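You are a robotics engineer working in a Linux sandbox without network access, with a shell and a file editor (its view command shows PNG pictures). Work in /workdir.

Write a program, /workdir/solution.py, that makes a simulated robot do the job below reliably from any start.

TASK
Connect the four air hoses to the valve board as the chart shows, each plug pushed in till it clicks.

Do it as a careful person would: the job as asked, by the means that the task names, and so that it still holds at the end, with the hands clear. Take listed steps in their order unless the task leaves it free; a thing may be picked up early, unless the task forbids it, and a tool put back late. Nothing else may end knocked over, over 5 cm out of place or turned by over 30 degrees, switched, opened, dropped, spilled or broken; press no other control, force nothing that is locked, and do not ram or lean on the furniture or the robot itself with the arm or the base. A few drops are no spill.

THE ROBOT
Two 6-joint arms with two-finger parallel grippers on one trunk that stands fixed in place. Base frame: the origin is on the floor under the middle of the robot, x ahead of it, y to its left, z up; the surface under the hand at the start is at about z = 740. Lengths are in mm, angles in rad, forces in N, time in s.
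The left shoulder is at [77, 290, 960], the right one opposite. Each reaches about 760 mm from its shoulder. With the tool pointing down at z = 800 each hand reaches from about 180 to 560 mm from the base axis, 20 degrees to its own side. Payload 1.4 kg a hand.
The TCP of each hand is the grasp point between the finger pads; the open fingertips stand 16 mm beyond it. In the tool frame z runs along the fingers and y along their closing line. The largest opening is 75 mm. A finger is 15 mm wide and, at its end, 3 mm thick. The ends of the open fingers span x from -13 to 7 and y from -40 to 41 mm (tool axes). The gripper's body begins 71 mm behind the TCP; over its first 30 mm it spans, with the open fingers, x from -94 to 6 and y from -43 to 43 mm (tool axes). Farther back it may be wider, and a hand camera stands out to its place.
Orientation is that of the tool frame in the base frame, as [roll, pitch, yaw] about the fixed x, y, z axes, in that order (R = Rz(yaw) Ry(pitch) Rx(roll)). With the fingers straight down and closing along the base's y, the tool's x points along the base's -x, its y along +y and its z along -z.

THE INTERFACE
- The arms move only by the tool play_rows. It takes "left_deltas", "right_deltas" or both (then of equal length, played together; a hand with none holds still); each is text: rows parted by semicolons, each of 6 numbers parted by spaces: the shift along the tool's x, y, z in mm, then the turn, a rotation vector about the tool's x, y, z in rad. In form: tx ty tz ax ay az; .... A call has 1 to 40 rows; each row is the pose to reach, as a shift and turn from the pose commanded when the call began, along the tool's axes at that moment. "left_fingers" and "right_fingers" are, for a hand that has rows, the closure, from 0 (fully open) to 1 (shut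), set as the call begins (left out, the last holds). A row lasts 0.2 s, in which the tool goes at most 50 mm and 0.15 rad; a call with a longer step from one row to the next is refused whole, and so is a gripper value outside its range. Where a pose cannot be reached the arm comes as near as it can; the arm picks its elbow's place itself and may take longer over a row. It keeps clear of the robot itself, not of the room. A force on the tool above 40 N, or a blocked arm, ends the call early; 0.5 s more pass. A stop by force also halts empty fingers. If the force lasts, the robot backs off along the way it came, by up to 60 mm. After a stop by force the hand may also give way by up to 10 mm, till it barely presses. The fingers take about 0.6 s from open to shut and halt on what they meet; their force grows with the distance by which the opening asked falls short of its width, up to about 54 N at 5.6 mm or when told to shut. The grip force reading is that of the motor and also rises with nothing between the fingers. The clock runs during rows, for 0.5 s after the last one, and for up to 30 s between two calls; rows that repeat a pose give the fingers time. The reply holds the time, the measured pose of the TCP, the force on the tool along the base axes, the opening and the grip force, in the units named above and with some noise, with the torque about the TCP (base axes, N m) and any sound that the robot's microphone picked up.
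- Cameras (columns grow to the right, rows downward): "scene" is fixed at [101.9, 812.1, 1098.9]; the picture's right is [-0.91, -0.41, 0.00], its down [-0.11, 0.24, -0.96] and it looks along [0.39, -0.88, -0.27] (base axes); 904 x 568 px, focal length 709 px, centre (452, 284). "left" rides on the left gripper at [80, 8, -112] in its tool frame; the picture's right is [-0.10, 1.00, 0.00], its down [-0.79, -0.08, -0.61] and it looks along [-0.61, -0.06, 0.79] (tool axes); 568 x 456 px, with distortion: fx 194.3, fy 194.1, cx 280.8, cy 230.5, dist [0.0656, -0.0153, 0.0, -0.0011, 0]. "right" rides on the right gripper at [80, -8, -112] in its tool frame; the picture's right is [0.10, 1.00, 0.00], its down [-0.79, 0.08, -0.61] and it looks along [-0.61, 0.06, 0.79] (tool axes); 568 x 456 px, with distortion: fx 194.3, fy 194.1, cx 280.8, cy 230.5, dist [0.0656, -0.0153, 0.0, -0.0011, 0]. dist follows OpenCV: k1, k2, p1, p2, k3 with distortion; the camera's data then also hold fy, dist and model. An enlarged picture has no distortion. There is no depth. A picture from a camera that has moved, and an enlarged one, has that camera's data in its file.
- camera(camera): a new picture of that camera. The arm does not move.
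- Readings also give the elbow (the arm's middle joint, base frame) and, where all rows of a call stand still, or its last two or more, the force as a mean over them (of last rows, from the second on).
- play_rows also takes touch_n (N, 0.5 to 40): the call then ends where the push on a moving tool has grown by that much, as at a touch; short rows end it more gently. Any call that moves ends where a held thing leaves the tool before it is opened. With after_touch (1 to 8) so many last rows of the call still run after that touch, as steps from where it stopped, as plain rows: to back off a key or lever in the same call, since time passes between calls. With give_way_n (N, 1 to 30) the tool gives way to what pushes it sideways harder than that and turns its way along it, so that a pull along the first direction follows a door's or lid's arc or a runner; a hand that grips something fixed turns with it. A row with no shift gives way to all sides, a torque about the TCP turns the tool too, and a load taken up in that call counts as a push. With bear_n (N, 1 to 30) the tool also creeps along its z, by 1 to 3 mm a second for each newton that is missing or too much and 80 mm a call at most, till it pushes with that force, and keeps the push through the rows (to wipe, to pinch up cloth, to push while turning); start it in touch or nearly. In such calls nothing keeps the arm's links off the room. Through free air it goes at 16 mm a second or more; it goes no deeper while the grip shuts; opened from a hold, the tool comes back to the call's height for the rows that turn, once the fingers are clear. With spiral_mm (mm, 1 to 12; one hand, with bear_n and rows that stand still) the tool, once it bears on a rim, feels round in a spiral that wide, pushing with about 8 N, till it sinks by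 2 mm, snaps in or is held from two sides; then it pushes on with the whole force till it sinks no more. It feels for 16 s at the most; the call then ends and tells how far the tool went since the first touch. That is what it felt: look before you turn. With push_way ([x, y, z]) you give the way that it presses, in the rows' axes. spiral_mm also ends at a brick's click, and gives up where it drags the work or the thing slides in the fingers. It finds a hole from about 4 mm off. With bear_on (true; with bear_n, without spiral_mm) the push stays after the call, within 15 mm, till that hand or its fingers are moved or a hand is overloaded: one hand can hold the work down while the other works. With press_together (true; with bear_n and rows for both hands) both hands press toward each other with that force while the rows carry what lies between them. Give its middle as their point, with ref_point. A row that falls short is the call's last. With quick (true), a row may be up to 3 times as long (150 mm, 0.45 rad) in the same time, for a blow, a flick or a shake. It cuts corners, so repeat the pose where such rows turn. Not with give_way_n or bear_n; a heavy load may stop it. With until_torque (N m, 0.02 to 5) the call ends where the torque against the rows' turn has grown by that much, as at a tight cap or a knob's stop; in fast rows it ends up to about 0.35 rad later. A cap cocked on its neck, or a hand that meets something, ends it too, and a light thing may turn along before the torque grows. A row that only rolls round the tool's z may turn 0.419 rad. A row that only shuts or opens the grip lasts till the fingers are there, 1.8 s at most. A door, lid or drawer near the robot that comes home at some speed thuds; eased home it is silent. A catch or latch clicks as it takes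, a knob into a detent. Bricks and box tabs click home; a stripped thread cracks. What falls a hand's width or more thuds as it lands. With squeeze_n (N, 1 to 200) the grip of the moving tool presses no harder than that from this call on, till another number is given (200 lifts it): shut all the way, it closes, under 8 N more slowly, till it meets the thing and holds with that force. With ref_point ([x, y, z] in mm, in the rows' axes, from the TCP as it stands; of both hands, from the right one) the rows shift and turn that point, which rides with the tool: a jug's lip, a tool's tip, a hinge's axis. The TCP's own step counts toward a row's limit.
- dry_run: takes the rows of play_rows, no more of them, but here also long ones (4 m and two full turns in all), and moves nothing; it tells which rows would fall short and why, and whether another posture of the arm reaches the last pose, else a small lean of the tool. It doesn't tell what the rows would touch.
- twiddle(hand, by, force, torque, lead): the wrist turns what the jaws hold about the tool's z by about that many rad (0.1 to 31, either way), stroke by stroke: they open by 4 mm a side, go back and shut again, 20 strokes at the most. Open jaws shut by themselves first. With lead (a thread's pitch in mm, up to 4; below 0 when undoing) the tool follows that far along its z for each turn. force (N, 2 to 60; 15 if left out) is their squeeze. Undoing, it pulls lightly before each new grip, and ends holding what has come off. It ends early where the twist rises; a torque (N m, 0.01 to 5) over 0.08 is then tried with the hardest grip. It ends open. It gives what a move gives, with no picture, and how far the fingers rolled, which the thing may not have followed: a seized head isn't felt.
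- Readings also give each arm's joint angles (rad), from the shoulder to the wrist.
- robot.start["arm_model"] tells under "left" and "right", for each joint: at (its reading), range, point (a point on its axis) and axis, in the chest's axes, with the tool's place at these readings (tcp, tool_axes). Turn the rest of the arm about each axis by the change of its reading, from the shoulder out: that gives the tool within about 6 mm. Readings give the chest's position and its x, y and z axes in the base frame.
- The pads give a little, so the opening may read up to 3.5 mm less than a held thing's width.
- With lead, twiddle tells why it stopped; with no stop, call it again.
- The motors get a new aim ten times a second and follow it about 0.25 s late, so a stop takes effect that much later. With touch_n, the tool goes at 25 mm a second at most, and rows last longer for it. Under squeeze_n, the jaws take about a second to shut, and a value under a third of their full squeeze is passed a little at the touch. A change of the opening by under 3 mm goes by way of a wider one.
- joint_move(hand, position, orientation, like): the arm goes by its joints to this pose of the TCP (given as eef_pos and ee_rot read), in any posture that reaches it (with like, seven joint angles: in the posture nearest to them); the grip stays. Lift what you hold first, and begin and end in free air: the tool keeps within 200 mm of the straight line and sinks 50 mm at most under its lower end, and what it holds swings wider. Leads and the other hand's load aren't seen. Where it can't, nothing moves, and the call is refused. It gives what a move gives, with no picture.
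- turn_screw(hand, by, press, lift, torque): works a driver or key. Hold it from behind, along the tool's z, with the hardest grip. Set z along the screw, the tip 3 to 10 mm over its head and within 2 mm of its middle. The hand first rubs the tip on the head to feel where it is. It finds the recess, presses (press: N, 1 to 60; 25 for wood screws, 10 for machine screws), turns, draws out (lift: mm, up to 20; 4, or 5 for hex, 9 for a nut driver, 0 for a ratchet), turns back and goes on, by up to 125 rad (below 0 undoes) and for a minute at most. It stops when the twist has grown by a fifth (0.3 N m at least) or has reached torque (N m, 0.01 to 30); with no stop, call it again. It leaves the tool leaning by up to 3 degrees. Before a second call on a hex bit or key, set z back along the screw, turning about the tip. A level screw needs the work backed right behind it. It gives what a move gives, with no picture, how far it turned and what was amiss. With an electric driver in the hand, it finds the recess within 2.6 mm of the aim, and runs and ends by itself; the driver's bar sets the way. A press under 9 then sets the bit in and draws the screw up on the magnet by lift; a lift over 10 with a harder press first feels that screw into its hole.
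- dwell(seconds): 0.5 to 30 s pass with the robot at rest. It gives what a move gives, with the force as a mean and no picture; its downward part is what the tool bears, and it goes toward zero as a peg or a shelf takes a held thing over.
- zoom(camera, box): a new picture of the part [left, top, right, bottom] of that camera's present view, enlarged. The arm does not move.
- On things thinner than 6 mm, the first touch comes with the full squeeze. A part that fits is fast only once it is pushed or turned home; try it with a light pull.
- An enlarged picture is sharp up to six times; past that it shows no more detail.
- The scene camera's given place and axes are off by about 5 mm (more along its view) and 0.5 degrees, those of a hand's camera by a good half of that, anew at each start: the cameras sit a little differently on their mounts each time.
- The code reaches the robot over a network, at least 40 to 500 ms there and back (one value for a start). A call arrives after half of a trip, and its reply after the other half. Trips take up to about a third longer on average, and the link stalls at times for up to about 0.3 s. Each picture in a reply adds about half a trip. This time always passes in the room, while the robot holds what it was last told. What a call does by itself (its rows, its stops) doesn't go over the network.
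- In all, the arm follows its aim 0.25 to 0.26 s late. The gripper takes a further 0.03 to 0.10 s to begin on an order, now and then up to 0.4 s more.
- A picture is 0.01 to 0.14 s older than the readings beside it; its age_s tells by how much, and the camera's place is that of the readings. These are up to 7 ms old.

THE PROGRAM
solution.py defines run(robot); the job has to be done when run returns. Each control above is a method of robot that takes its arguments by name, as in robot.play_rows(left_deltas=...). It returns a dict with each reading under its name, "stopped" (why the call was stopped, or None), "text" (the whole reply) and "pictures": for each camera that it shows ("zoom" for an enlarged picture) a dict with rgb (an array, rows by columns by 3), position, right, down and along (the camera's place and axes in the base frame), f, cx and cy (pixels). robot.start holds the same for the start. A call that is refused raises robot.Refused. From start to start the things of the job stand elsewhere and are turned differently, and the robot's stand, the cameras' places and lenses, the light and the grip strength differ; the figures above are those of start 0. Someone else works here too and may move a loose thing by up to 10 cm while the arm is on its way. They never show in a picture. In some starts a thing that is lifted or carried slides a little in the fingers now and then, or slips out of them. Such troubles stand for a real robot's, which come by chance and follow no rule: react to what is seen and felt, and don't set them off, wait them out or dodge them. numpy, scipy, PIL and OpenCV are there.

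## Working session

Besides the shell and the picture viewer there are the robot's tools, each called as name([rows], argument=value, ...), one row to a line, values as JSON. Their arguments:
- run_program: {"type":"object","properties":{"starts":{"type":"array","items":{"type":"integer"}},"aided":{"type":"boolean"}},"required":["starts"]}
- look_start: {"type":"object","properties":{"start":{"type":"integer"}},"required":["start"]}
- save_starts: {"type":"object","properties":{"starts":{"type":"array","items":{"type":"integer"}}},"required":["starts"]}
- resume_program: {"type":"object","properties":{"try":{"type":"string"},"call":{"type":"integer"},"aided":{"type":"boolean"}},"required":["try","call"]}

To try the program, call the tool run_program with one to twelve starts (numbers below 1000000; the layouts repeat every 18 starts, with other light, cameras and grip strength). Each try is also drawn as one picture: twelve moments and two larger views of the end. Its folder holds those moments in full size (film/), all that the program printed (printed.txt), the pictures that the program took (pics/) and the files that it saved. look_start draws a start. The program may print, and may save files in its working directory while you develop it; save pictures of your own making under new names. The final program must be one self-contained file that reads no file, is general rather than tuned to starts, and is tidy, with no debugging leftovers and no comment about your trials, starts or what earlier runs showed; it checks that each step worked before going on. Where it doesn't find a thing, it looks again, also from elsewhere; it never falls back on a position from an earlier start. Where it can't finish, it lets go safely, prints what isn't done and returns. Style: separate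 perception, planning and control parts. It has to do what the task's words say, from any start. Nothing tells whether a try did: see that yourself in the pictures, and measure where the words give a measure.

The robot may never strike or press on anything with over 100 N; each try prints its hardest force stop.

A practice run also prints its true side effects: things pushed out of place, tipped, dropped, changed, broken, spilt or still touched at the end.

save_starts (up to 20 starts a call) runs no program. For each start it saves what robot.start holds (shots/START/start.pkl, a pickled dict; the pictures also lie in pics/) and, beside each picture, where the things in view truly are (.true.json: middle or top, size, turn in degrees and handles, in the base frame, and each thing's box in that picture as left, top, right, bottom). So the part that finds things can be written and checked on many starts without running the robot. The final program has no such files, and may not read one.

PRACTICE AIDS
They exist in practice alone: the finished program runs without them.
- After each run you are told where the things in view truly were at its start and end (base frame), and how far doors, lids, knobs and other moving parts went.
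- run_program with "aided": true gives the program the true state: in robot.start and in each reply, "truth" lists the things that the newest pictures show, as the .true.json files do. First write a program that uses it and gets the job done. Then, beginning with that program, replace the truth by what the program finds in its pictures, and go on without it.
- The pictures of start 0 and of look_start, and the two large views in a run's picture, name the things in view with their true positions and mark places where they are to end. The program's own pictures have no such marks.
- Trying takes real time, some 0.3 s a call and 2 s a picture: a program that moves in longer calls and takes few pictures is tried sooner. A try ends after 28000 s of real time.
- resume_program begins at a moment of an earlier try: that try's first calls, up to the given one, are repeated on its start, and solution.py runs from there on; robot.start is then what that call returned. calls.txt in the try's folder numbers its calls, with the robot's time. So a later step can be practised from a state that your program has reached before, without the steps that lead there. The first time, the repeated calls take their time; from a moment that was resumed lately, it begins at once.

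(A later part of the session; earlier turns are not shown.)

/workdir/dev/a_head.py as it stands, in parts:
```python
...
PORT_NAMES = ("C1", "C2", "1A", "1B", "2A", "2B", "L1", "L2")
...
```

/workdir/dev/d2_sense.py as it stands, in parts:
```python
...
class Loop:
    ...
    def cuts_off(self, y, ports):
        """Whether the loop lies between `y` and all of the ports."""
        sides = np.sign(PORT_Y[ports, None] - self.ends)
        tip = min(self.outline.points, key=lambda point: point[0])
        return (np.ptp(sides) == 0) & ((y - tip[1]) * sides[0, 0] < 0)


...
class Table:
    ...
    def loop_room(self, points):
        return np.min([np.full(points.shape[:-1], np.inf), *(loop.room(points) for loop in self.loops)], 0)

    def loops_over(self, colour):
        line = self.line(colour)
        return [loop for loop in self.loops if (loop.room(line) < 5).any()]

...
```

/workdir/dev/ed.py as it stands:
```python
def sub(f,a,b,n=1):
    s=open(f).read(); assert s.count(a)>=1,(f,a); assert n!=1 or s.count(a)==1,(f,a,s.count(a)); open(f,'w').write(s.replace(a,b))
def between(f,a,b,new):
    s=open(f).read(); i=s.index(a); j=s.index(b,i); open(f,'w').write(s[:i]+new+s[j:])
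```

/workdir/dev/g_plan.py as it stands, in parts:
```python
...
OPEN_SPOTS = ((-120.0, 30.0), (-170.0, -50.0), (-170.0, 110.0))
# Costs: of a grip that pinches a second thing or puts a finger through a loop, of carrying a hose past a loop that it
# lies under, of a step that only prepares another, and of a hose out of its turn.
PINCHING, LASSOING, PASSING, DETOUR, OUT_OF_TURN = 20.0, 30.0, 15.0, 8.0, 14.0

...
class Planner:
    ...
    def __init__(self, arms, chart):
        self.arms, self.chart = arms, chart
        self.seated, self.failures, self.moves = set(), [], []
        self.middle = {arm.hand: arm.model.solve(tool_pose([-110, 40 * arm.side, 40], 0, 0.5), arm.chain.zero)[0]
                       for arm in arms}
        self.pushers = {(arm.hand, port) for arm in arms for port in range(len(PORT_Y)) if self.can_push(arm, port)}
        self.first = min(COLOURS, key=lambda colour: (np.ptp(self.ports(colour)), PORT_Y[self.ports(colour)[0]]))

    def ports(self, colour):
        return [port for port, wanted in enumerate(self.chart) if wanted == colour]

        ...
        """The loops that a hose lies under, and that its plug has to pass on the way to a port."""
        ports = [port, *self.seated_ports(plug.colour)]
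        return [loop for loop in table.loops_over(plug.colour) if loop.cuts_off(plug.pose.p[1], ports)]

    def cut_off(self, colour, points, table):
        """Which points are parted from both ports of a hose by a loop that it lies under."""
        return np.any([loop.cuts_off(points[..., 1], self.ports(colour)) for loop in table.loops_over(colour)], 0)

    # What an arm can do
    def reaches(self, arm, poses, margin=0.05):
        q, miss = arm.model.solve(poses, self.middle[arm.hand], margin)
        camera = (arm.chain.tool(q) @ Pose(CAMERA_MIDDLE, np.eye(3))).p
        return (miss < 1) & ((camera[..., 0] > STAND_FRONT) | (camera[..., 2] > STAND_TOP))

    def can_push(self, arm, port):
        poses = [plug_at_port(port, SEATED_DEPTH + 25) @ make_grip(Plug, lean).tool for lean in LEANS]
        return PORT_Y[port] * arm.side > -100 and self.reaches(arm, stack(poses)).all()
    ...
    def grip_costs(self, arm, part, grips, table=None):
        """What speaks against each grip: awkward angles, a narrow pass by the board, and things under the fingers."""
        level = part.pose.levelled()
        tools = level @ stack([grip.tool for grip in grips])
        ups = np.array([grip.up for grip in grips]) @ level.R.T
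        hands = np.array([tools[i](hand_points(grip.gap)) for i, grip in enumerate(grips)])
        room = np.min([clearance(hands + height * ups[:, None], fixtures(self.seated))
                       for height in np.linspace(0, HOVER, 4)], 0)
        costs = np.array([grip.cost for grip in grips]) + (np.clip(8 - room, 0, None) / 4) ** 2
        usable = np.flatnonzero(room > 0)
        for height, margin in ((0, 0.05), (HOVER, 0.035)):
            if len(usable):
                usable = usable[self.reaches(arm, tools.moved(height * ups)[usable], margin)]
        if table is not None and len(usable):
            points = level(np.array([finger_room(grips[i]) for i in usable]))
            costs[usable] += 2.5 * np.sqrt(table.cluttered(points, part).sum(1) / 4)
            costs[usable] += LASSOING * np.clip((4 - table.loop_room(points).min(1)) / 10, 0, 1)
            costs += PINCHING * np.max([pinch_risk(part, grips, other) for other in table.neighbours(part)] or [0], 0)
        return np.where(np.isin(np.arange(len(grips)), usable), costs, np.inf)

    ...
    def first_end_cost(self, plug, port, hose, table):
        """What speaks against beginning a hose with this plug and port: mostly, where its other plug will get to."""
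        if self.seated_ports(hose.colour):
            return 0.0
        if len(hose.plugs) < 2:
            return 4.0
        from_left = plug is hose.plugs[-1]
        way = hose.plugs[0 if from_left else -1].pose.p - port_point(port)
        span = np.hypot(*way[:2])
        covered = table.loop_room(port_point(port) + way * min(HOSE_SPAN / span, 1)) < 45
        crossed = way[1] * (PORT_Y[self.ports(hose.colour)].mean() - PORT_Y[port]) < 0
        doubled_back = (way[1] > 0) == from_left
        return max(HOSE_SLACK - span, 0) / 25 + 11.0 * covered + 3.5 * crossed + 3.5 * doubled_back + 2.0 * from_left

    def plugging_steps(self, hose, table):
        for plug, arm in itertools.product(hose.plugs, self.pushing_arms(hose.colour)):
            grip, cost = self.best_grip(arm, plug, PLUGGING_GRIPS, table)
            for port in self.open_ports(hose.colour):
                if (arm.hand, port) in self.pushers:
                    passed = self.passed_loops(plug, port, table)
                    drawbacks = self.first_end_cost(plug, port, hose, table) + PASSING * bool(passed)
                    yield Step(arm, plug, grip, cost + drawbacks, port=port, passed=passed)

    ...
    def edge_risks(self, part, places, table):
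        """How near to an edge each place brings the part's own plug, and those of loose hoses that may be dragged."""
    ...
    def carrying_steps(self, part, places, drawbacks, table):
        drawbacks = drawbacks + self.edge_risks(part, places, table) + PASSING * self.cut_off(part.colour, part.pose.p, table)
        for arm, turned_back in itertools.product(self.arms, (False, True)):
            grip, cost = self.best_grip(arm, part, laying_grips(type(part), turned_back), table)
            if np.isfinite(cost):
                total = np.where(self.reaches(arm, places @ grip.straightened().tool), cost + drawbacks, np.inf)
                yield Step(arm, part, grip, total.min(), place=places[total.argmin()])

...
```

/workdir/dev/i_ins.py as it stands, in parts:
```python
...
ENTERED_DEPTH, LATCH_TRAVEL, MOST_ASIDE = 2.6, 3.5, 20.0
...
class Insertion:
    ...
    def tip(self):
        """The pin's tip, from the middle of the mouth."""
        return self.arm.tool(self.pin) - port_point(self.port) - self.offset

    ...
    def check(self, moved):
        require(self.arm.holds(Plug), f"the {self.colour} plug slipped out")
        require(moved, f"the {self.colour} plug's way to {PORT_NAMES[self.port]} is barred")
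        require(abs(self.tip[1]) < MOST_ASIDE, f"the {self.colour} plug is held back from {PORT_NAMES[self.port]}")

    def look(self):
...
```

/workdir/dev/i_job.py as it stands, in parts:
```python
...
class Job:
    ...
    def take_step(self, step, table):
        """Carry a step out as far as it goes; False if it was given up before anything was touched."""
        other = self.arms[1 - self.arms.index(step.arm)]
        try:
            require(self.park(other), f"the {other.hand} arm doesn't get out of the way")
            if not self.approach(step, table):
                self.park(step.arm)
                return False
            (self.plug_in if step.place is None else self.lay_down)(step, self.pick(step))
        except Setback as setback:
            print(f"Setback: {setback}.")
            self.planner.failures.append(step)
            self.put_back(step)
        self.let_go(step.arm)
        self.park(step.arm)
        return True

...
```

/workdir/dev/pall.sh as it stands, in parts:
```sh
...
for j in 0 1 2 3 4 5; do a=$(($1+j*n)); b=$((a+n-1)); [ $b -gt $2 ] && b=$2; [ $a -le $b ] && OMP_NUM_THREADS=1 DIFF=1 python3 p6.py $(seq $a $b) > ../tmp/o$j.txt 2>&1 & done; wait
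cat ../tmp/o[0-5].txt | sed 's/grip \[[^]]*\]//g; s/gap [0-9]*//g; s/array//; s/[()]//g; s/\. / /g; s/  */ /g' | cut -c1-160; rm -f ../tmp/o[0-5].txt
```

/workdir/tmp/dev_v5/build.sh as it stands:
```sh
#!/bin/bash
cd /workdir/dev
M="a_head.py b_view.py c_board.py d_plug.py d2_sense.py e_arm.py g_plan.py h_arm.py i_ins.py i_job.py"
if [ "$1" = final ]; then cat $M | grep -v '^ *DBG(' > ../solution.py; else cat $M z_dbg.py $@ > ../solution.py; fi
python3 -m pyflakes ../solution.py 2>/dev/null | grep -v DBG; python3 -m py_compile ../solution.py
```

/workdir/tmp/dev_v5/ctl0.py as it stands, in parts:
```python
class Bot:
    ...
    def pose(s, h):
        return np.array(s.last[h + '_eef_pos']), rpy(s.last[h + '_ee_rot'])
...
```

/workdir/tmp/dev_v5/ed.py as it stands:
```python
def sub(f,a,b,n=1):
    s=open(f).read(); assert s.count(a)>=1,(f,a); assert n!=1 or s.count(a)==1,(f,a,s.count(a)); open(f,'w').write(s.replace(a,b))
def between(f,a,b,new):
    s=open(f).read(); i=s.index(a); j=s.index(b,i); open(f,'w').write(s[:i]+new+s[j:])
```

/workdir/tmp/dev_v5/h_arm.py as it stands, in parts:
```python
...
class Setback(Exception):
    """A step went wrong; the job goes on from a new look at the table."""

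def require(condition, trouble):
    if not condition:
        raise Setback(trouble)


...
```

```bash
cd /workdir/dev; python3 - <<'E'
exec(open('ed.py').read())
sub('g_plan.py','doubled_back = (way[1] > 0) == from_left','doubled_back = way[1] * (1 if from_left else -1) > -60')
between('g_plan.py','    def cut_off','    # What an arm can do','''    def cut_off(self, colour, points, table):
        """Which points are parted from a hose's ports by a loop over it, if it has been caught on something before."""
        loops = table.loops_over(colour) if colour in self.snagged else []
        return np.any([loop.cuts_off(points[..., 1], self.ports(colour)) for loop in loops], 0)

''')
sub('g_plan.py','self.seated, self.failures, self.moves = set(), [], []','self.seated, self.snagged, self.failures, self.moves = set(), set(), [], []')
sub('g_plan.py','''                    drawbacks = self.first_end_cost(plug, port, hose, table) + PASSING * bool(passed)
''','''                    passing = SNAGGING if hose.colour in self.snagged else 6.0 * (len(hose.plugs) - 1)
                    drawbacks = self.first_end_cost(plug, port, hose, table) + passing * bool(passed)
''')
sub('g_plan.py','''        drawbacks = drawbacks + self.edge_risks(part, places, table) + PASSING * self.cut_off(part.colour, part.pose.p, table)
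''','''        snagging = SNAGGING * self.cut_off(part.colour, part.pose.p, table)
        drawbacks = drawbacks + snagging + self.edge_risks(part, places, table)
''')
sub('g_plan.py','''of carrying a hose past a loop that it
# lies under, of a step''','''of carrying a hose past a loop that
# may run round it, of a step''')
sub('g_plan.py','PINCHING, LASSOING, PASSING, DETOUR, OUT_OF_TURN = 20.0, 30.0, 15.0,','PINCHING, LASSOING, SNAGGING, DETOUR, OUT_OF_TURN = 20.0, 30.0, 18.0,')
sub('g_plan.py','np.clip((4 - table.loop_room(points).min(1)) / 10, 0, 1)','np.clip((6 - table.loop_room(points).min(1)) / 10, 0, 1)')
sub('h_arm.py','''def require(condition, trouble):
    if not condition:
        raise Setback(trouble)''','''class Snag(Setback):
    """A carried hose, or the hand, is caught on something."""


def require(condition, trouble, kind=Setback):
    if not condition:
        raise kind(trouble)''')
sub('i_ins.py','''        require(abs(self.tip[1]) < MOST_ASIDE, f"the {self.colour} plug is held back from {PORT_NAMES[self.port]}")
''','''        require(abs(self.tip[1]) < MOST_ASIDE, f"the {self.colour} plug is held back on its way", Snag)
''')
sub('i_job.py','''            self.planner.failures.append(step)
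''','''            self.planner.failures.append(step)
            if isinstance(setback, Snag):
                self.planner.snagged.add(step.part.colour)
''')
E
for k in 35 38 39 53 55 111 117; do echo $k; done | xargs python3 p6.py | sed 's/grip \[[^]]*\]//g; s/gap [0-9]*//g; s/array//; s/[()]//g; s/\. / /g; s/  */ /g' | cut -c1-160; python3 v12.py 53 111 28 8
```

```text
35 start51 5.8s left blue Stretch [-101 -28.] -> [-102., 60.], 63 cost 15.0 || left blue [-138 -88 7.] Plug port 1A cost 1.4
38 start51 0.6s right yellow Plug [-152 308.] -> L2 cost 6.0 || left yellow [-184 -27 7.] Plug port 2A cost 5.5
39 start51 0.2s right yellow Plug [-164 230.] -> L2 cost 0.0 || right yellow [-164 229 7.] Plug port L2 cost 0.0
53 start48 6.3s left blue Stretch [-92 -7.] -> [-99., 71.], -50 cost 14.4 || left blue [-72 -38 7.] Plug port 1A cost 0.5
55 start48 0.3s left yellow Plug [-146 235.] -> [-150., 310.], 90 cost -4.9 || left yellow [-146 235 7.] Plug [-150., 310., 7.], 90.0 co
111 start46 0.3s left red Plug [-162 114.] -> [-160., 180.], 90 cost -4.4 || left blue [-79 -27 7.] Plug port 1A cost 3.0
117 start46 0.2s right yellow Plug [-122 244.] -> L2 cost 0.0 || right yellow [-122 244 7.] Plug port L2 cost 0.0
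53 2.0490493774414062 98
111 1.6878299713134766 76
28 2.6057326793670654 132
8 2.364175319671631 99
```

View /workdir/tmp/m.png

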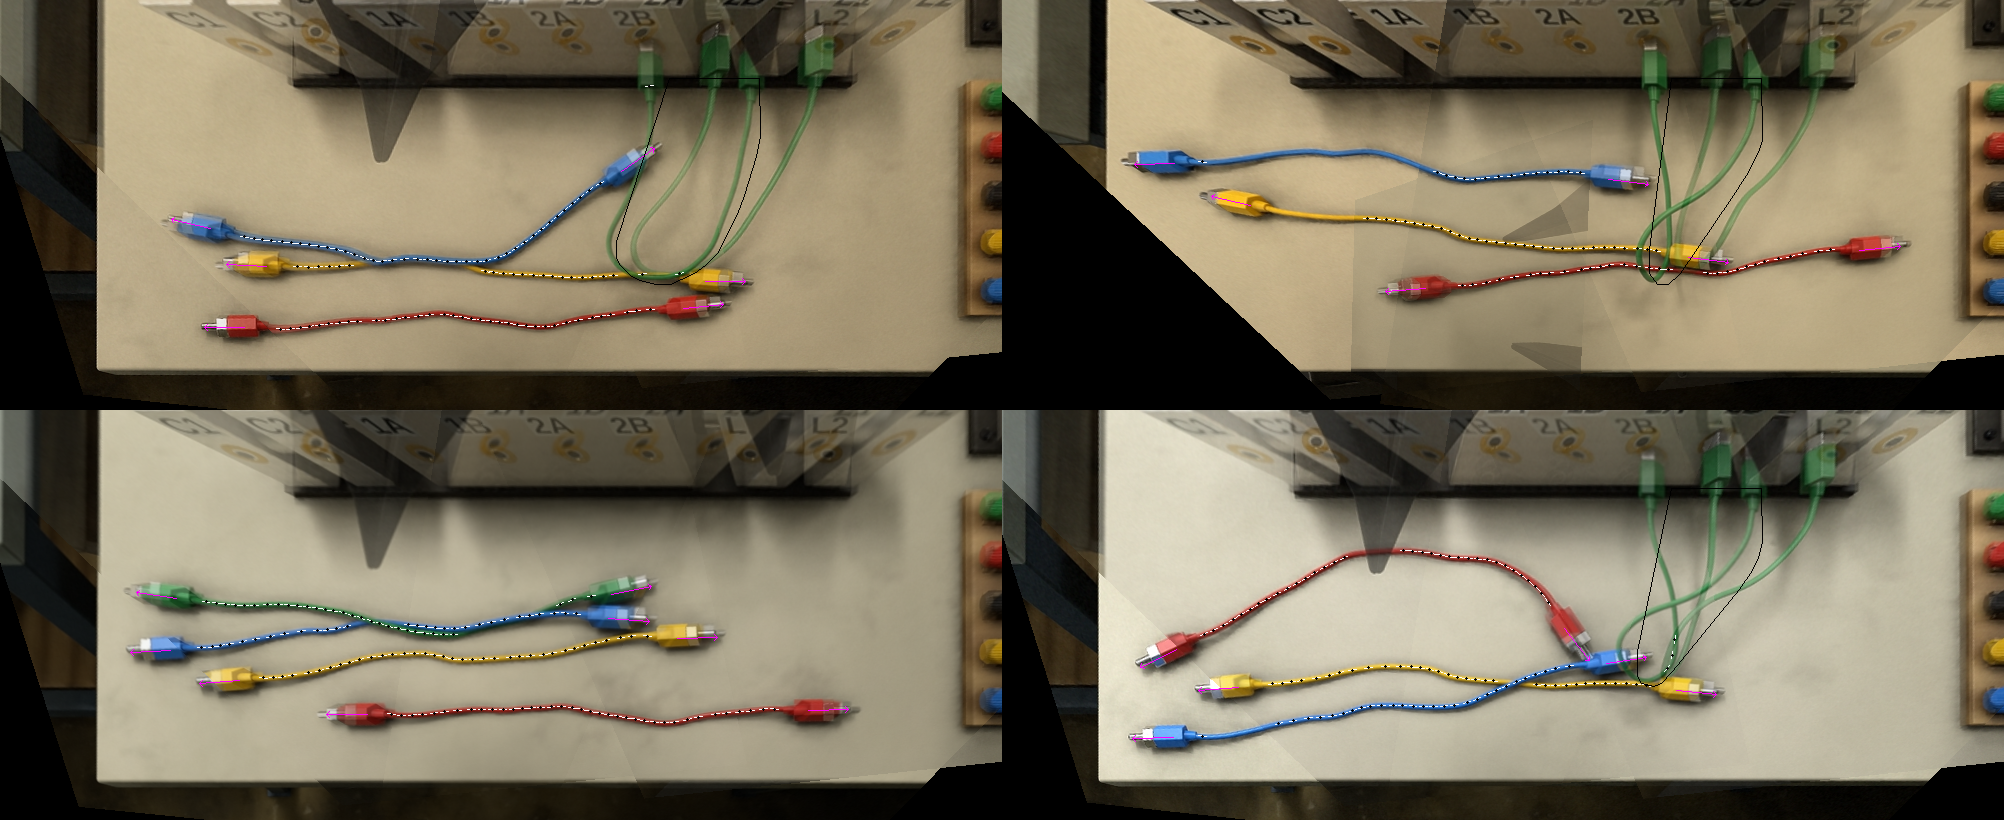

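```bash
cd /workdir/dev; python3 - <<'E'
exec(open('ed.py').read())
sub('g_plan.py','3.5 * doubled_back','5.0 * doubled_back')
E
./build.sh; python3 -c "import ast;ast.parse(open('/workdir/solution.py').read())"; python3 -m pyflakes ../solution.py 2>/dev/null | head
```

```text
(no output)
```

run_program(starts=[96,69,56,58,65,68,70,62], aided=true)

```text
start 96: the program ran to its end; ended at 1104 s after 561 calls; force stops 0; side effects: none; picture: runs/027_start96/film.png
truly, at the start (base frame, mm): blue air hose middle [406.0, -97.0, 749.0]; blue hose plug middle [276.0, 4.0, 747.0], turned -8.0 degrees; blue hose plug middle [463.0, -261.0, 747.0], turned 122.0 degrees; red air hose middle [378.0, 110.0, 743.0]; red hose plug middle [353.0, 288.0, 747.0], turned 104.0 degrees; red hose plug middle [400.0, -70.0, 747.0], turned 145.0 degrees; yellow air hose middle [339.0, -18.0, 743.0]; yellow hose plug middle [320.0, 162.0, 747.0], turned 86.0 degrees; yellow hose plug middle [358.0, -197.0, 747.0], turned 85.0 degrees; green air hose middle [441.0, -15.0, 744.0]; green hose plug middle [440.0, 165.0, 747.0], turned 17.0 degrees; green hose plug middle [440.0, -196.0, 748.0], turned -179.0 degrees; blue handle middle [311.0, -345.0, 757.0], turned 84.0 degrees; yellow handle middle [347.0, -345.0, 757.0], turned 84.0 degrees; black handle middle [383.0, -345.0, 757.0], turned 84.0 degrees; handle board middle [383.0, -345.0, 745.0], turned -90.0 degrees
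truly, at the end (base frame, mm): blue air hose middle [370.0, 104.0, 768.0]; blue hose plug middle [467.0, 144.0, 786.0], turned 25.0 degrees; blue hose plug middle [466.0, 75.0, 786.0], turned -102.0 degrees; red air hose middle [378.0, 107.0, 768.0]; red hose plug middle [467.0, 196.0, 786.0], turned -95.0 degrees; red hose plug middle [466.0, 25.0, 786.0], turned 130.0 degrees; yellow air hose middle [378.0, -115.0, 767.0]; yellow hose plug middle [466.0, -196.0, 786.0], turned -76.0 degrees; yellow hose plug middle [466.0, -25.0, 786.0], turned 151.0 degrees; green air hose middle [376.0, -118.0, 766.0]; green hose plug middle [466.0, -75.0, 786.0], turned 90.0 degrees; green hose plug middle [466.0, -144.0, 786.0], turned -87.0 degrees; blue handle middle [311.0, -345.0, 757.0], turned 84.0 degrees; yellow handle middle [347.0, -345.0, 757.0], turned 84.0 degrees; black handle middle [383.0, -345.0, 757.0], turned 84.0 degrees; handle board middle [383.0, -345.0, 745.0], turned -90.0 degrees
truly, parts that move: air supply valve turns from 0 (shut) to 90 (open) degrees: 90 at the start, 90 to 90 on the way, 90 at the end
Chart: C1 red, C2 blue, 1A blue, 1B red, 2A yellow, 2B green, L1 green, L2 yellow
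The green hose has clicked into 2B.
The yellow hose has been moved to make the job easier.
The blue hose has been moved to make the job easier.
The green hose has been moved to make the job easier.
The blue hose has been moved to make the job easier.
The green hose has clicked into L1.
The blue hose has been moved to make the job easier.
The blue hose has been moved to make the job easier.
The blue hose has been moved to make the job easier.
The blue hose has been moved to make the job easier.
The blue hose has clicked into 1A.
The blue hose has clicked into C2.
The red hose has been moved to make the job easier.
The red hose has clicked into 1B.
The red hose has clicked into C1.
The yellow hose has been moved to make the job easier.
The yellow hose has clicked into 2A.
The yellow hose has clicked into L2.
All four hoses are connected.

start 69: the program ran to its end; ended at 1792 s after 785 calls; force stops 0; side effects: none; picture: runs/027_start69/film.png
truly, at the start (base frame, mm): blue air hose middle [397.0, -55.0, 745.0]; blue hose plug middle [379.0, 122.0, 747.0], turned 126.0 degrees; blue hose plug middle [409.0, -233.0, 747.0], turned 144.0 degrees; red air hose middle [303.0, -13.0, 743.0]; red hose plug middle [302.0, 167.0, 747.0], turned 92.0 degrees; red hose plug middle [305.0, -194.0, 747.0], turned 74.0 degrees; yellow air hose middle [355.0, 48.0, 743.0]; yellow hose plug middle [346.0, 229.0, 747.0], turned 83.0 degrees; yellow hose plug middle [365.0, -132.0, 747.0], turned 82.0 degrees; green air hose middle [402.0, 46.0, 744.0]; green hose plug middle [390.0, 224.0, 747.0], turned 148.0 degrees; green hose plug middle [406.0, -133.0, 747.0], turned 90.0 degrees; blue handle middle [311.0, -345.0, 757.0], turned 84.0 degrees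; yellow handle middle [347.0, -345.0, 757.0], turned 84.0 degrees; black handle middle [383.0, -345.0, 757.0], turned 84.0 degrees; handle board middle [383.0, -345.0, 745.0], turned -90.0 degrees
truly, at the end (base frame, mm): blue air hose middle [403.0, 67.0, 773.0]; blue hose plug middle [466.0, 144.0, 786.0], turned -89.0 degrees; blue hose plug middle [466.0, 75.0, 786.0], turned -91.0 degrees; red air hose middle [377.0, 107.0, 771.0]; red hose plug middle [467.0, 196.0, 786.0], turned 90.0 degrees; red hose plug middle [466.0, 25.0, 786.0], turned 153.0 degrees; yellow air hose middle [400.0, -131.0, 764.0]; yellow hose plug middle [466.0, -196.0, 786.0], turned -86.0 degrees; yellow hose plug middle [466.0, -25.0, 786.0], turned 91.0 degrees; green air hose middle [399.0, -63.0, 765.0]; green hose plug middle [465.0, -75.0, 786.0], turned -85.0 degrees; green hose plug middle [466.0, -144.0, 786.0], turned -115.0 degrees; blue handle middle [311.0, -345.0, 757.0], turned 84.0 degrees; yellow handle middle [347.0, -345.0, 757.0], turned 84.0 degrees; black handle middle [383.0, -345.0, 757.0], turned 84.0 degrees; handle board middle [383.0, -345.0, 745.0], turned -90.0 degrees
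truly, parts that move: air supply valve turns from 0 (shut) to 90 (open) degrees: 90 at the start, 90 to 90 on the way, 90 at the end
Chart: C1 red, C2 blue, 1A blue, 1B red, 2A yellow, 2B green, L1 green, L2 yellow
The blue hose has been moved to make the job easier.
The blue hose has been moved to make the job easier.
The green hose has been moved to make the job easier.
The yellow hose has been moved to make the job easier.
The blue hose has been moved to make the job easier.
The green hose has clicked into L1.
The red hose has been moved to make the job easier.
The blue hose has been moved to make the job easier.
The blue hose has been moved to make the job easier.
The yellow hose has been moved to make the job easier.
The yellow hose has been moved to make the job easier.
The blue hose has been moved to make the job easier.
The green hose has clicked into 2B.
The blue hose has been moved to make the job easier.
The yellow hose has been moved to make the job easier.
The yellow hose has been moved to make the job easier.
The blue hose has been moved to make the job easier.
The blue hose has clicked into C2.
The blue hose has been moved to make the job easier.
The blue hose has clicked into 1A.
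The yellow hose has been moved to make the job easier.
The yellow hose has clicked into 2A.
The yellow hose has clicked into L2.
The red hose has been moved to make the job easier.
The red hose has clicked into 1B.
The red hose has clicked into C1.
All four hoses are connected.

start 56: the program ran to its end; ended at 992 s after 511 calls; force stops 0; side effects: none; picture: runs/027_start56/film.png
truly, at the start (base frame, mm): blue air hose middle [397.0, -76.0, 744.0]; blue hose plug middle [456.0, 93.0, 747.0], turned -114.0 degrees; blue hose plug middle [375.0, -252.0, 747.0], turned 27.0 degrees; red air hose middle [313.0, -41.0, 743.0]; red hose plug middle [304.0, 139.0, 747.0], turned 95.0 degrees; red hose plug middle [322.0, -221.0, 747.0], turned 76.0 degrees; yellow air hose middle [364.0, 0.0, 743.0]; yellow hose plug middle [373.0, 180.0, 747.0], turned 52.0 degrees; yellow hose plug middle [360.0, -180.0, 747.0], turned 61.0 degrees; green air hose middle [430.0, -35.0, 743.0]; green hose plug middle [418.0, 145.0, 747.0], turned 65.0 degrees; green hose plug middle [442.0, -215.0, 747.0], turned 91.0 degrees; blue handle middle [311.0, -345.0, 757.0], turned 84.0 degrees; yellow handle middle [347.0, -345.0, 757.0], turned 84.0 degrees; black handle middle [383.0, -345.0, 757.0], turned 84.0 degrees; handle board middle [383.0, -345.0, 745.0], turned -90.0 degrees
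truly, at the end (base frame, mm): blue air hose middle [371.0, 105.0, 765.0]; blue hose plug middle [466.0, 144.0, 786.0], turned -68.0 degrees; blue hose plug middle [466.0, 75.0, 786.0], turned -95.0 degrees; red air hose middle [377.0, 107.0, 771.0]; red hose plug middle [467.0, 196.0, 786.0], turned -58.0 degrees; red hose plug middle [466.0, 25.0, 786.0], turned 153.0 degrees; yellow air hose middle [381.0, -121.0, 773.0]; yellow hose plug middle [466.0, -196.0, 786.0], turned -88.0 degrees; yellow hose plug middle [466.0, -25.0, 786.0], turned -102.0 degrees; green air hose middle [370.0, -114.0, 764.0]; green hose plug middle [466.0, -75.0, 786.0], turned -161.0 degrees; green hose plug middle [466.0, -144.0, 786.0], turned 91.0 degrees; blue handle middle [311.0, -345.0, 757.0], turned 84.0 degrees; yellow handle middle [347.0, -345.0, 757.0], turned 84.0 degrees; black handle middle [383.0, -345.0, 757.0], turned 84.0 degrees; handle board middle [383.0, -345.0, 745.0], turned -90.0 degrees
truly, parts that move: air supply valve turns from 0 (shut) to 90 (open) degrees: 90 at the start, 90 to 90 on the way, 90 at the end
Chart: C1 red, C2 blue, 1A blue, 1B red, 2A yellow, 2B green, L1 green, L2 yellow
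The blue hose has been moved to make the job easier.
The green hose has clicked into L1.
The red hose has been moved to make the job easier.
The yellow hose has been moved to make the job easier.
The blue hose has been moved to make the job easier.
The green hose has clicked into 2B.
The blue hose has clicked into 1A.
The blue hose has clicked into C2.
The yellow hose has been moved to make the job easier.
Setback: the yellow plug slipped out.
The yellow hose has been moved to make the job easier.
The yellow hose has clicked into 2A.
The yellow hose has clicked into L2.
The red hose has been moved to make the job easier.
The red hose has clicked into 1B.
The red hose has clicked into C1.
All four hoses are connected.

start 58: the program ran to its end; ended at 1060 s after 536 calls; force stops 0; side effects: none; picture: runs/027_start58/film.png
truly, at the start (base frame, mm): blue air hose middle [374.0, 80.0, 743.0]; blue hose plug middle [371.0, 261.0, 747.0], turned 82.0 degrees; blue hose plug middle [377.0, -100.0, 747.0], turned 80.0 degrees; red air hose middle [358.0, -72.0, 743.0]; red hose plug middle [311.0, 102.0, 747.0], turned 107.0 degrees; red hose plug middle [405.0, -246.0, 747.0], turned 93.0 degrees; yellow air hose middle [320.0, 59.0, 743.0]; yellow hose plug middle [310.0, 239.0, 747.0], turned 77.0 degrees; yellow hose plug middle [329.0, -122.0, 747.0], turned 77.0 degrees; green air hose middle [416.0, 6.0, 743.0]; green hose plug middle [420.0, 186.0, 747.0], turned 74.0 degrees; green hose plug middle [412.0, -175.0, 747.0], turned 87.0 degrees; blue handle middle [311.0, -345.0, 757.0], turned 84.0 degrees; yellow handle middle [347.0, -345.0, 757.0], turned 84.0 degrees; black handle middle [383.0, -345.0, 757.0], turned 84.0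 degrees; red handle middle [419.0, -345.0, 757.0], turned 84.0 degrees
truly, at the end (base frame, mm): blue air hose middle [370.0, 105.0, 766.0]; blue hose plug middle [466.0, 144.0, 786.0], turned -70.0 degrees; blue hose plug middle [466.0, 75.0, 786.0], turned -93.0 degrees; red air hose middle [376.0, 106.0, 772.0]; red hose plug middle [466.0, 196.0, 786.0], turned -89.0 degrees; red hose plug middle [466.0, 25.0, 786.0], turned -160.0 degrees; yellow air hose middle [387.0, -128.0, 774.0]; yellow hose plug middle [466.0, -196.0, 786.0], turned -93.0 degrees; yellow hose plug middle [466.0, -25.0, 786.0], turned 94.0 degrees; green air hose middle [370.0, -113.0, 763.0]; green hose plug middle [466.0, -75.0, 786.0], turned -78.0 degrees; green hose plug middle [466.0, -144.0, 786.0], turned -153.0 degrees; blue handle middle [311.0, -345.0, 757.0], turned 84.0 degrees; yellow handle middle [347.0, -345.0, 757.0], turned 84.0 degrees; black handle middle [383.0, -345.0, 757.0], turned 84.0 degrees; handle board middle [383.0, -345.0, 745.0], turned -90.0 degrees
truly, parts that move: air supply valve turns from 0 (shut) to 90 (open) degrees: 90 at the start, 90 to 90 on the way, 90 at the end
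Chart: C1 red, C2 blue, 1A blue, 1B red, 2A yellow, 2B green, L1 green, L2 yellow
The green hose has clicked into L1.
The green hose has clicked into 2B.
The yellow hose has been moved to make the job easier.
The yellow hose has been moved to make the job easier.
The red hose has been moved to make the job easier.
The red hose has been moved to make the job easier.
The red hose has been moved to make the job easier.
The blue hose has been moved to make the job easier.
The blue hose has clicked into 1A.
The blue hose has clicked into C2.
The red hose has been moved to make the job easier.
The red hose has been moved to make the job easier.
The red hose has clicked into 1B.
The red hose has clicked into C1.
The yellow hose has been moved to make the job easier.
The yellow hose has clicked into 2A.
The yellow hose has clicked into L2.
All four hoses are connected.

start 65: the program ran to its end; ended at 1166 s after 562 calls; force stops 0; side effects: none; picture: runs/027_start65/film.png
truly, at the start (base frame, mm): blue air hose middle [405.0, -130.0, 745.0]; blue hose plug middle [371.0, 47.0, 747.0], turned -66.0 degrees; blue hose plug middle [438.0, -307.0, 747.0], turned 66.0 degrees; red air hose middle [295.0, 10.0, 743.0]; red hose plug middle [288.0, 191.0, 747.0], turned 94.0 degrees; red hose plug middle [302.0, -170.0, 747.0], turned 75.0 degrees; yellow air hose middle [339.0, 72.0, 743.0]; yellow hose plug middle [349.0, 253.0, 747.0], turned 77.0 degrees; yellow hose plug middle [330.0, -108.0, 747.0], turned 76.0 degrees; green air hose middle [398.0, -48.0, 743.0]; green hose plug middle [438.0, 128.0, 747.0], turned 25.0 degrees; green hose plug middle [359.0, -223.0, 747.0], turned 67.0 degrees; blue handle middle [311.0, -395.0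, 757.0], turned 84.0 degrees; yellow handle middle [347.0, -395.0, 757.0], turned 84.0 degrees; black handle middle [383.0, -395.0, 757.0], turned 84.0 degrees; handle board middle [383.0, -395.0, 745.0], turned -90.0 degrees
truly, at the end (base frame, mm): blue air hose middle [370.0, 54.0, 765.0]; blue hose plug middle [466.0, 94.0, 786.0], turned -82.0 degrees; blue hose plug middle [466.0, 25.0, 786.0], turned 174.0 degrees; red air hose middle [377.0, 55.0, 770.0]; red hose plug middle [467.0, 146.0, 786.0], turned -90.0 degrees; red hose plug middle [466.0, -25.0, 786.0], turned -137.0 degrees; yellow air hose middle [380.0, -170.0, 770.0]; yellow hose plug middle [466.0, -246.0, 786.0], turned -75.0 degrees; yellow hose plug middle [466.0, -75.0, 786.0], turned -89.0 degrees; green air hose middle [374.0, -150.0, 761.0]; green hose plug middle [466.0, -125.0, 786.0], turned -38.0 degrees; green hose plug middle [466.0, -194.0, 786.0], turned 94.0 degrees; blue handle middle [311.0, -395.0, 757.0], turned 84.0 degrees; yellow handle middle [347.0, -395.0, 757.0], turned 84.0 degrees; black handle middle [383.0, -395.0, 757.0], turned 84.0 degrees; handle board middle [383.0, -395.0, 745.0], turned -90.0 degrees
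truly, parts that move: air supply valve turns from 0 (shut) to 90 (open) degrees: 90 at the start, 90 to 90 on the way, 90 at the end
Chart: C1 red, C2 blue, 1A blue, 1B red, 2A yellow, 2B green, L1 green, L2 yellow
The blue hose has been moved to make the job easier.
The blue hose has been moved to make the job easier.
The green hose has clicked into L1.
The green hose has clicked into 2B.
The red hose has been moved to make the job easier.
The blue hose has been moved to make the job easier.
The blue hose has been moved to make the job easier.
The blue hose has been moved to make the job easier.
The blue hose has been moved to make the job easier.
The yellow hose has been moved to make the job easier.
The blue hose has clicked into 1A.
The blue hose has clicked into C2.
The yellow hose has been moved to make the job easier.
The yellow hose has clicked into 2A.
The yellow hose has clicked into L2.
The red hose has been moved to make the job easier.
The red hose has clicked into 1B.
The red hose has clicked into C1.
All four hoses are connected.

start 68: the program ran to its end; ended at 1704 s after 753 calls; force stops 0; side effects: none; picture: runs/027_start68/film.png
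truly, at the start (base frame, mm): blue air hose middle [391.0, -79.0, 743.0]; blue hose plug middle [368.0, 101.0, 747.0], turned 107.0 degrees; blue hose plug middle [418.0, -257.0, 747.0], turned 91.0 degrees; red air hose middle [363.0, -81.0, 744.0]; red hose plug middle [442.0, 74.0, 747.0], turned -124.0 degrees; red hose plug middle [360.0, -256.0, 747.0], turned 105.0 degrees; yellow air hose middle [304.0, 62.0, 743.0]; yellow hose plug middle [280.0, 240.0, 747.0], turned 89.0 degrees; yellow hose plug middle [324.0, -118.0, 747.0], turned 80.0 degrees; green air hose middle [388.0, 42.0, 743.0]; green hose plug middle [359.0, 221.0, 747.0], turned 86.0 degrees; green hose plug middle [416.0, -136.0, 747.0], turned 90.0 degrees; blue handle middle [311.0, -345.0, 757.0], turned 84.0 degrees; yellow handle middle [347.0, -345.0, 757.0], turned 84.0 degrees; black handle middle [383.0, -345.0, 757.0], turned 84.0 degrees; handle board middle [383.0, -345.0, 745.0], turned -90.0 degrees
truly, at the end (base frame, mm): blue air hose middle [372.0, 103.0, 764.0]; blue hose plug middle [466.0, 144.0, 786.0], turned -66.0 degrees; blue hose plug middle [466.0, 75.0, 786.0], turned 120.0 degrees; red air hose middle [375.0, 110.0, 776.0]; red hose plug middle [466.0, 196.0, 786.0], turned -90.0 degrees; red hose plug middle [466.0, 25.0, 786.0], turned -88.0 degrees; yellow air hose middle [387.0, -127.0, 771.0]; yellow hose plug middle [466.0, -196.0, 786.0], turned -88.0 degrees; yellow hose plug middle [466.0, -25.0, 786.0], turned 151.0 degrees; green air hose middle [380.0, -92.0, 762.0]; green hose plug middle [466.0, -75.0, 786.0], turned -90.0 degrees; green hose plug middle [466.0, -144.0, 786.0], turned 91.0 degrees; blue handle middle [311.0, -345.0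, 757.0], turned 84.0 degrees; yellow handle middle [347.0, -345.0, 757.0], turned 84.0 degrees; black handle middle [383.0, -345.0, 757.0], turned 84.0 degrees; handle board middle [383.0, -345.0, 745.0], turned -90.0 degrees
truly, parts that move: air supply valve turns from 0 (shut) to 90 (open) degrees: 90 at the start, 90 to 90 on the way, 90 at the end
Chart: C1 red, C2 blue, 1A blue, 1B red, 2A yellow, 2B green, L1 green, L2 yellow
The red hose has been moved to make the job easier.
The red hose has been moved to make the job easier.
The green hose has clicked into L1.
The green hose has clicked into 2B.
The yellow hose has been moved to make the job easier.
The blue hose has been moved to make the job easier.
The red hose has been moved to make the job easier.
The red hose has been moved to make the job easier.
The blue hose has been moved to make the job easier.
The blue hose has been moved to make the job easier.
The blue hose has been moved to make the job easier.
The red hose has been moved to make the job easier.
The blue hose has been moved to make the job easier.
The red hose has been moved to make the job easier.
The blue hose has been moved to make the job easier.
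The blue hose has been moved to make the job easier.
The blue hose has clicked into 1A.
The blue hose has clicked into C2.
The red hose has been moved to make the job easier.
The red hose has clicked into C1.
The red hose has been moved to make the job easier.
The red hose has clicked into 1B.
The yellow hose has been moved to make the job easier.
The yellow hose has clicked into 2A.
Setback: the yellow plug's way to L2 is barred.
The yellow hose has clicked into L2.
All four hoses are connected.

start 70: the program ran to its end; ended at 1253 s after 589 calls; force stops 0; side effects: none; picture: runs/027_start70/film.png
truly, at the start (base frame, mm): blue air hose middle [406.0, -115.0, 744.0]; blue hose plug middle [408.0, 66.0, 747.0], turned -81.0 degrees; blue hose plug middle [406.0, -295.0, 747.0], turned 91.0 degrees; red air hose middle [289.0, -53.0, 743.0]; red hose plug middle [256.0, 123.0, 747.0], turned 107.0 degrees; red hose plug middle [293.0, -233.0, 747.0], turned 64.0 degrees; yellow air hose middle [318.0, 44.0, 743.0]; yellow hose plug middle [286.0, 220.0, 747.0], turned 99.0 degrees; yellow hose plug middle [345.0, -134.0, 747.0], turned 89.0 degrees; green air hose middle [416.0, 30.0, 743.0]; green hose plug middle [419.0, 210.0, 747.0], turned 68.0 degrees; green hose plug middle [414.0, -151.0, 747.0], turned 26.0 degrees; blue handle middle [311.0, -395.0, 757.0], turned 84.0 degrees; yellow handle middle [347.0, -395.0, 757.0], turned 84.0 degrees; black handle middle [383.0, -395.0, 757.0], turned 84.0 degrees; handle board middle [383.0, -395.0, 745.0], turned -90.0 degrees
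truly, at the end (base frame, mm): blue air hose middle [371.0, 54.0, 765.0]; blue hose plug middle [466.0, 94.0, 786.0], turned -55.0 degrees; blue hose plug middle [466.0, 25.0, 786.0], turned -131.0 degrees; red air hose middle [377.0, 56.0, 770.0]; red hose plug middle [466.0, 146.0, 786.0], turned 3.0 degrees; red hose plug middle [466.0, -25.0, 786.0], turned 173.0 degrees; yellow air hose middle [376.0, -162.0, 772.0]; yellow hose plug middle [466.0, -246.0, 786.0], turned 89.0 degrees; yellow hose plug middle [466.0, -75.0, 786.0], turned 93.0 degrees; green air hose middle [371.0, -168.0, 764.0]; green hose plug middle [466.0, -125.0, 786.0], turned 87.0 degrees; green hose plug middle [466.0, -194.0, 786.0], turned -146.0 degrees; blue handle middle [311.0, -395.0, 757.0], turned 84.0 degrees; yellow handle middle [347.0, -395.0, 757.0], turned 84.0 degrees; black handle middle [383.0, -395.0, 757.0], turned 84.0 degrees; handle board middle [383.0, -395.0, 745.0], turned -90.0 degrees
truly, parts that move: air supply valve turns from 0 (shut) to 90 (open) degrees: 90 at the start, 90 to 90 on the way, 90 at the end
Chart: C1 red, C2 blue, 1A blue, 1B red, 2A yellow, 2B green, L1 green, L2 yellow
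The red hose has been moved to make the job easier.
Setback: the blue hose slipped out.
The green hose has been moved to make the job easier.
The blue hose has been moved to make the job easier.
The blue hose has been moved to make the job easier.
The green hose has been moved to make the job easier.
The blue hose has been moved to make the job easier.
The green hose has clicked into L1.
The green hose has clicked into 2B.
The red hose has been moved to make the job easier.
The red hose has been moved to make the job easier.
The blue hose has clicked into 1A.
The blue hose has clicked into C2.
The yellow hose has been moved to make the job easier.
The yellow hose has clicked into 2A.
The yellow hose has clicked into L2.
The red hose has been moved to make the job easier.
The red hose has clicked into 1B.
The red hose has clicked into C1.
All four hoses are connected.

start 62: the program ran to its end; ended at 1085 s after 501 calls; force stops 0; side effects: none; picture: runs/027_start62/film.png
truly, at the start (base frame, mm): blue air hose middle [382.0, -48.0, 743.0]; blue hose plug middle [366.0, 132.0, 747.0], turned 87.0 degrees; blue hose plug middle [399.0, -227.0, 747.0], turned 85.0 degrees; red air hose middle [296.0, -53.0, 743.0]; red hose plug middle [287.0, 128.0, 747.0], turned 95.0 degrees; red hose plug middle [306.0, -233.0, 747.0], turned 76.0 degrees; yellow air hose middle [316.0, 17.0, 743.0]; yellow hose plug middle [294.0, 196.0, 747.0], turned 87.0 degrees; yellow hose plug middle [337.0, -162.0, 747.0], turned 86.0 degrees; green air hose middle [390.0, 36.0, 743.0]; green hose plug middle [375.0, 216.0, 747.0], turned 81.0 degrees; green hose plug middle [405.0, -144.0, 747.0], turned 93.0 degrees; blue handle middle [311.0, -345.0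, 757.0], turned 84.0 degrees; yellow handle middle [347.0, -345.0, 757.0], turned 84.0 degrees; black handle middle [383.0, -345.0, 757.0], turned 84.0 degrees; handle board middle [383.0, -345.0, 745.0], turned -90.0 degrees
truly, at the end (base frame, mm): blue air hose middle [371.0, 104.0, 765.0]; blue hose plug middle [466.0, 144.0, 786.0], turned -46.0 degrees; blue hose plug middle [466.0, 75.0, 786.0], turned 106.0 degrees; red air hose middle [377.0, 107.0, 771.0]; red hose plug middle [466.0, 196.0, 786.0], turned -94.0 degrees; red hose plug middle [466.0, 25.0, 786.0], turned 120.0 degrees; yellow air hose middle [410.0, -137.0, 764.0]; yellow hose plug middle [466.0, -196.0, 786.0], turned -88.0 degrees; yellow hose plug middle [466.0, -25.0, 786.0], turned 96.0 degrees; green air hose middle [383.0, -136.0, 768.0]; green hose plug middle [466.0, -144.0, 786.0], turned -86.0 degrees; green hose plug middle [466.0, -75.0, 786.0], turned -125.0 degrees; blue handle middle [311.0, -345.0, 757.0], turned 84.0 degrees; yellow handle middle [347.0, -345.0, 757.0], turned 84.0 degrees; black handle middle [383.0, -345.0, 757.0], turned 84.0 degrees; handle board middle [383.0, -345.0, 745.0], turned -90.0 degrees
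truly, parts that move: air supply valve turns from 0 (shut) to 90 (open) degrees: 90 at the start, 90 to 90 on the way, 90 at the end
Chart: C1 red, C2 blue, 1A blue, 1B red, 2A yellow, 2B green, L1 green, L2 yellow
The blue hose has been moved to make the job easier.
The green hose has clicked into 2B.
The green hose has clicked into L1.
The yellow hose has been moved to make the job easier.
The blue hose has been moved to make the job easier.
The red hose has been moved to make the job easier.
The red hose has been moved to make the job easier.
The blue hose has clicked into 1A.
The blue hose has clicked into C2.
The yellow hose has been moved to make the job easier.
The yellow hose has clicked into 2A.
The yellow hose has clicked into L2.
The red hose has been moved to make the job easier.
The red hose has clicked into 1B.
The red hose has clicked into C1.
All four hoses are connected.
```

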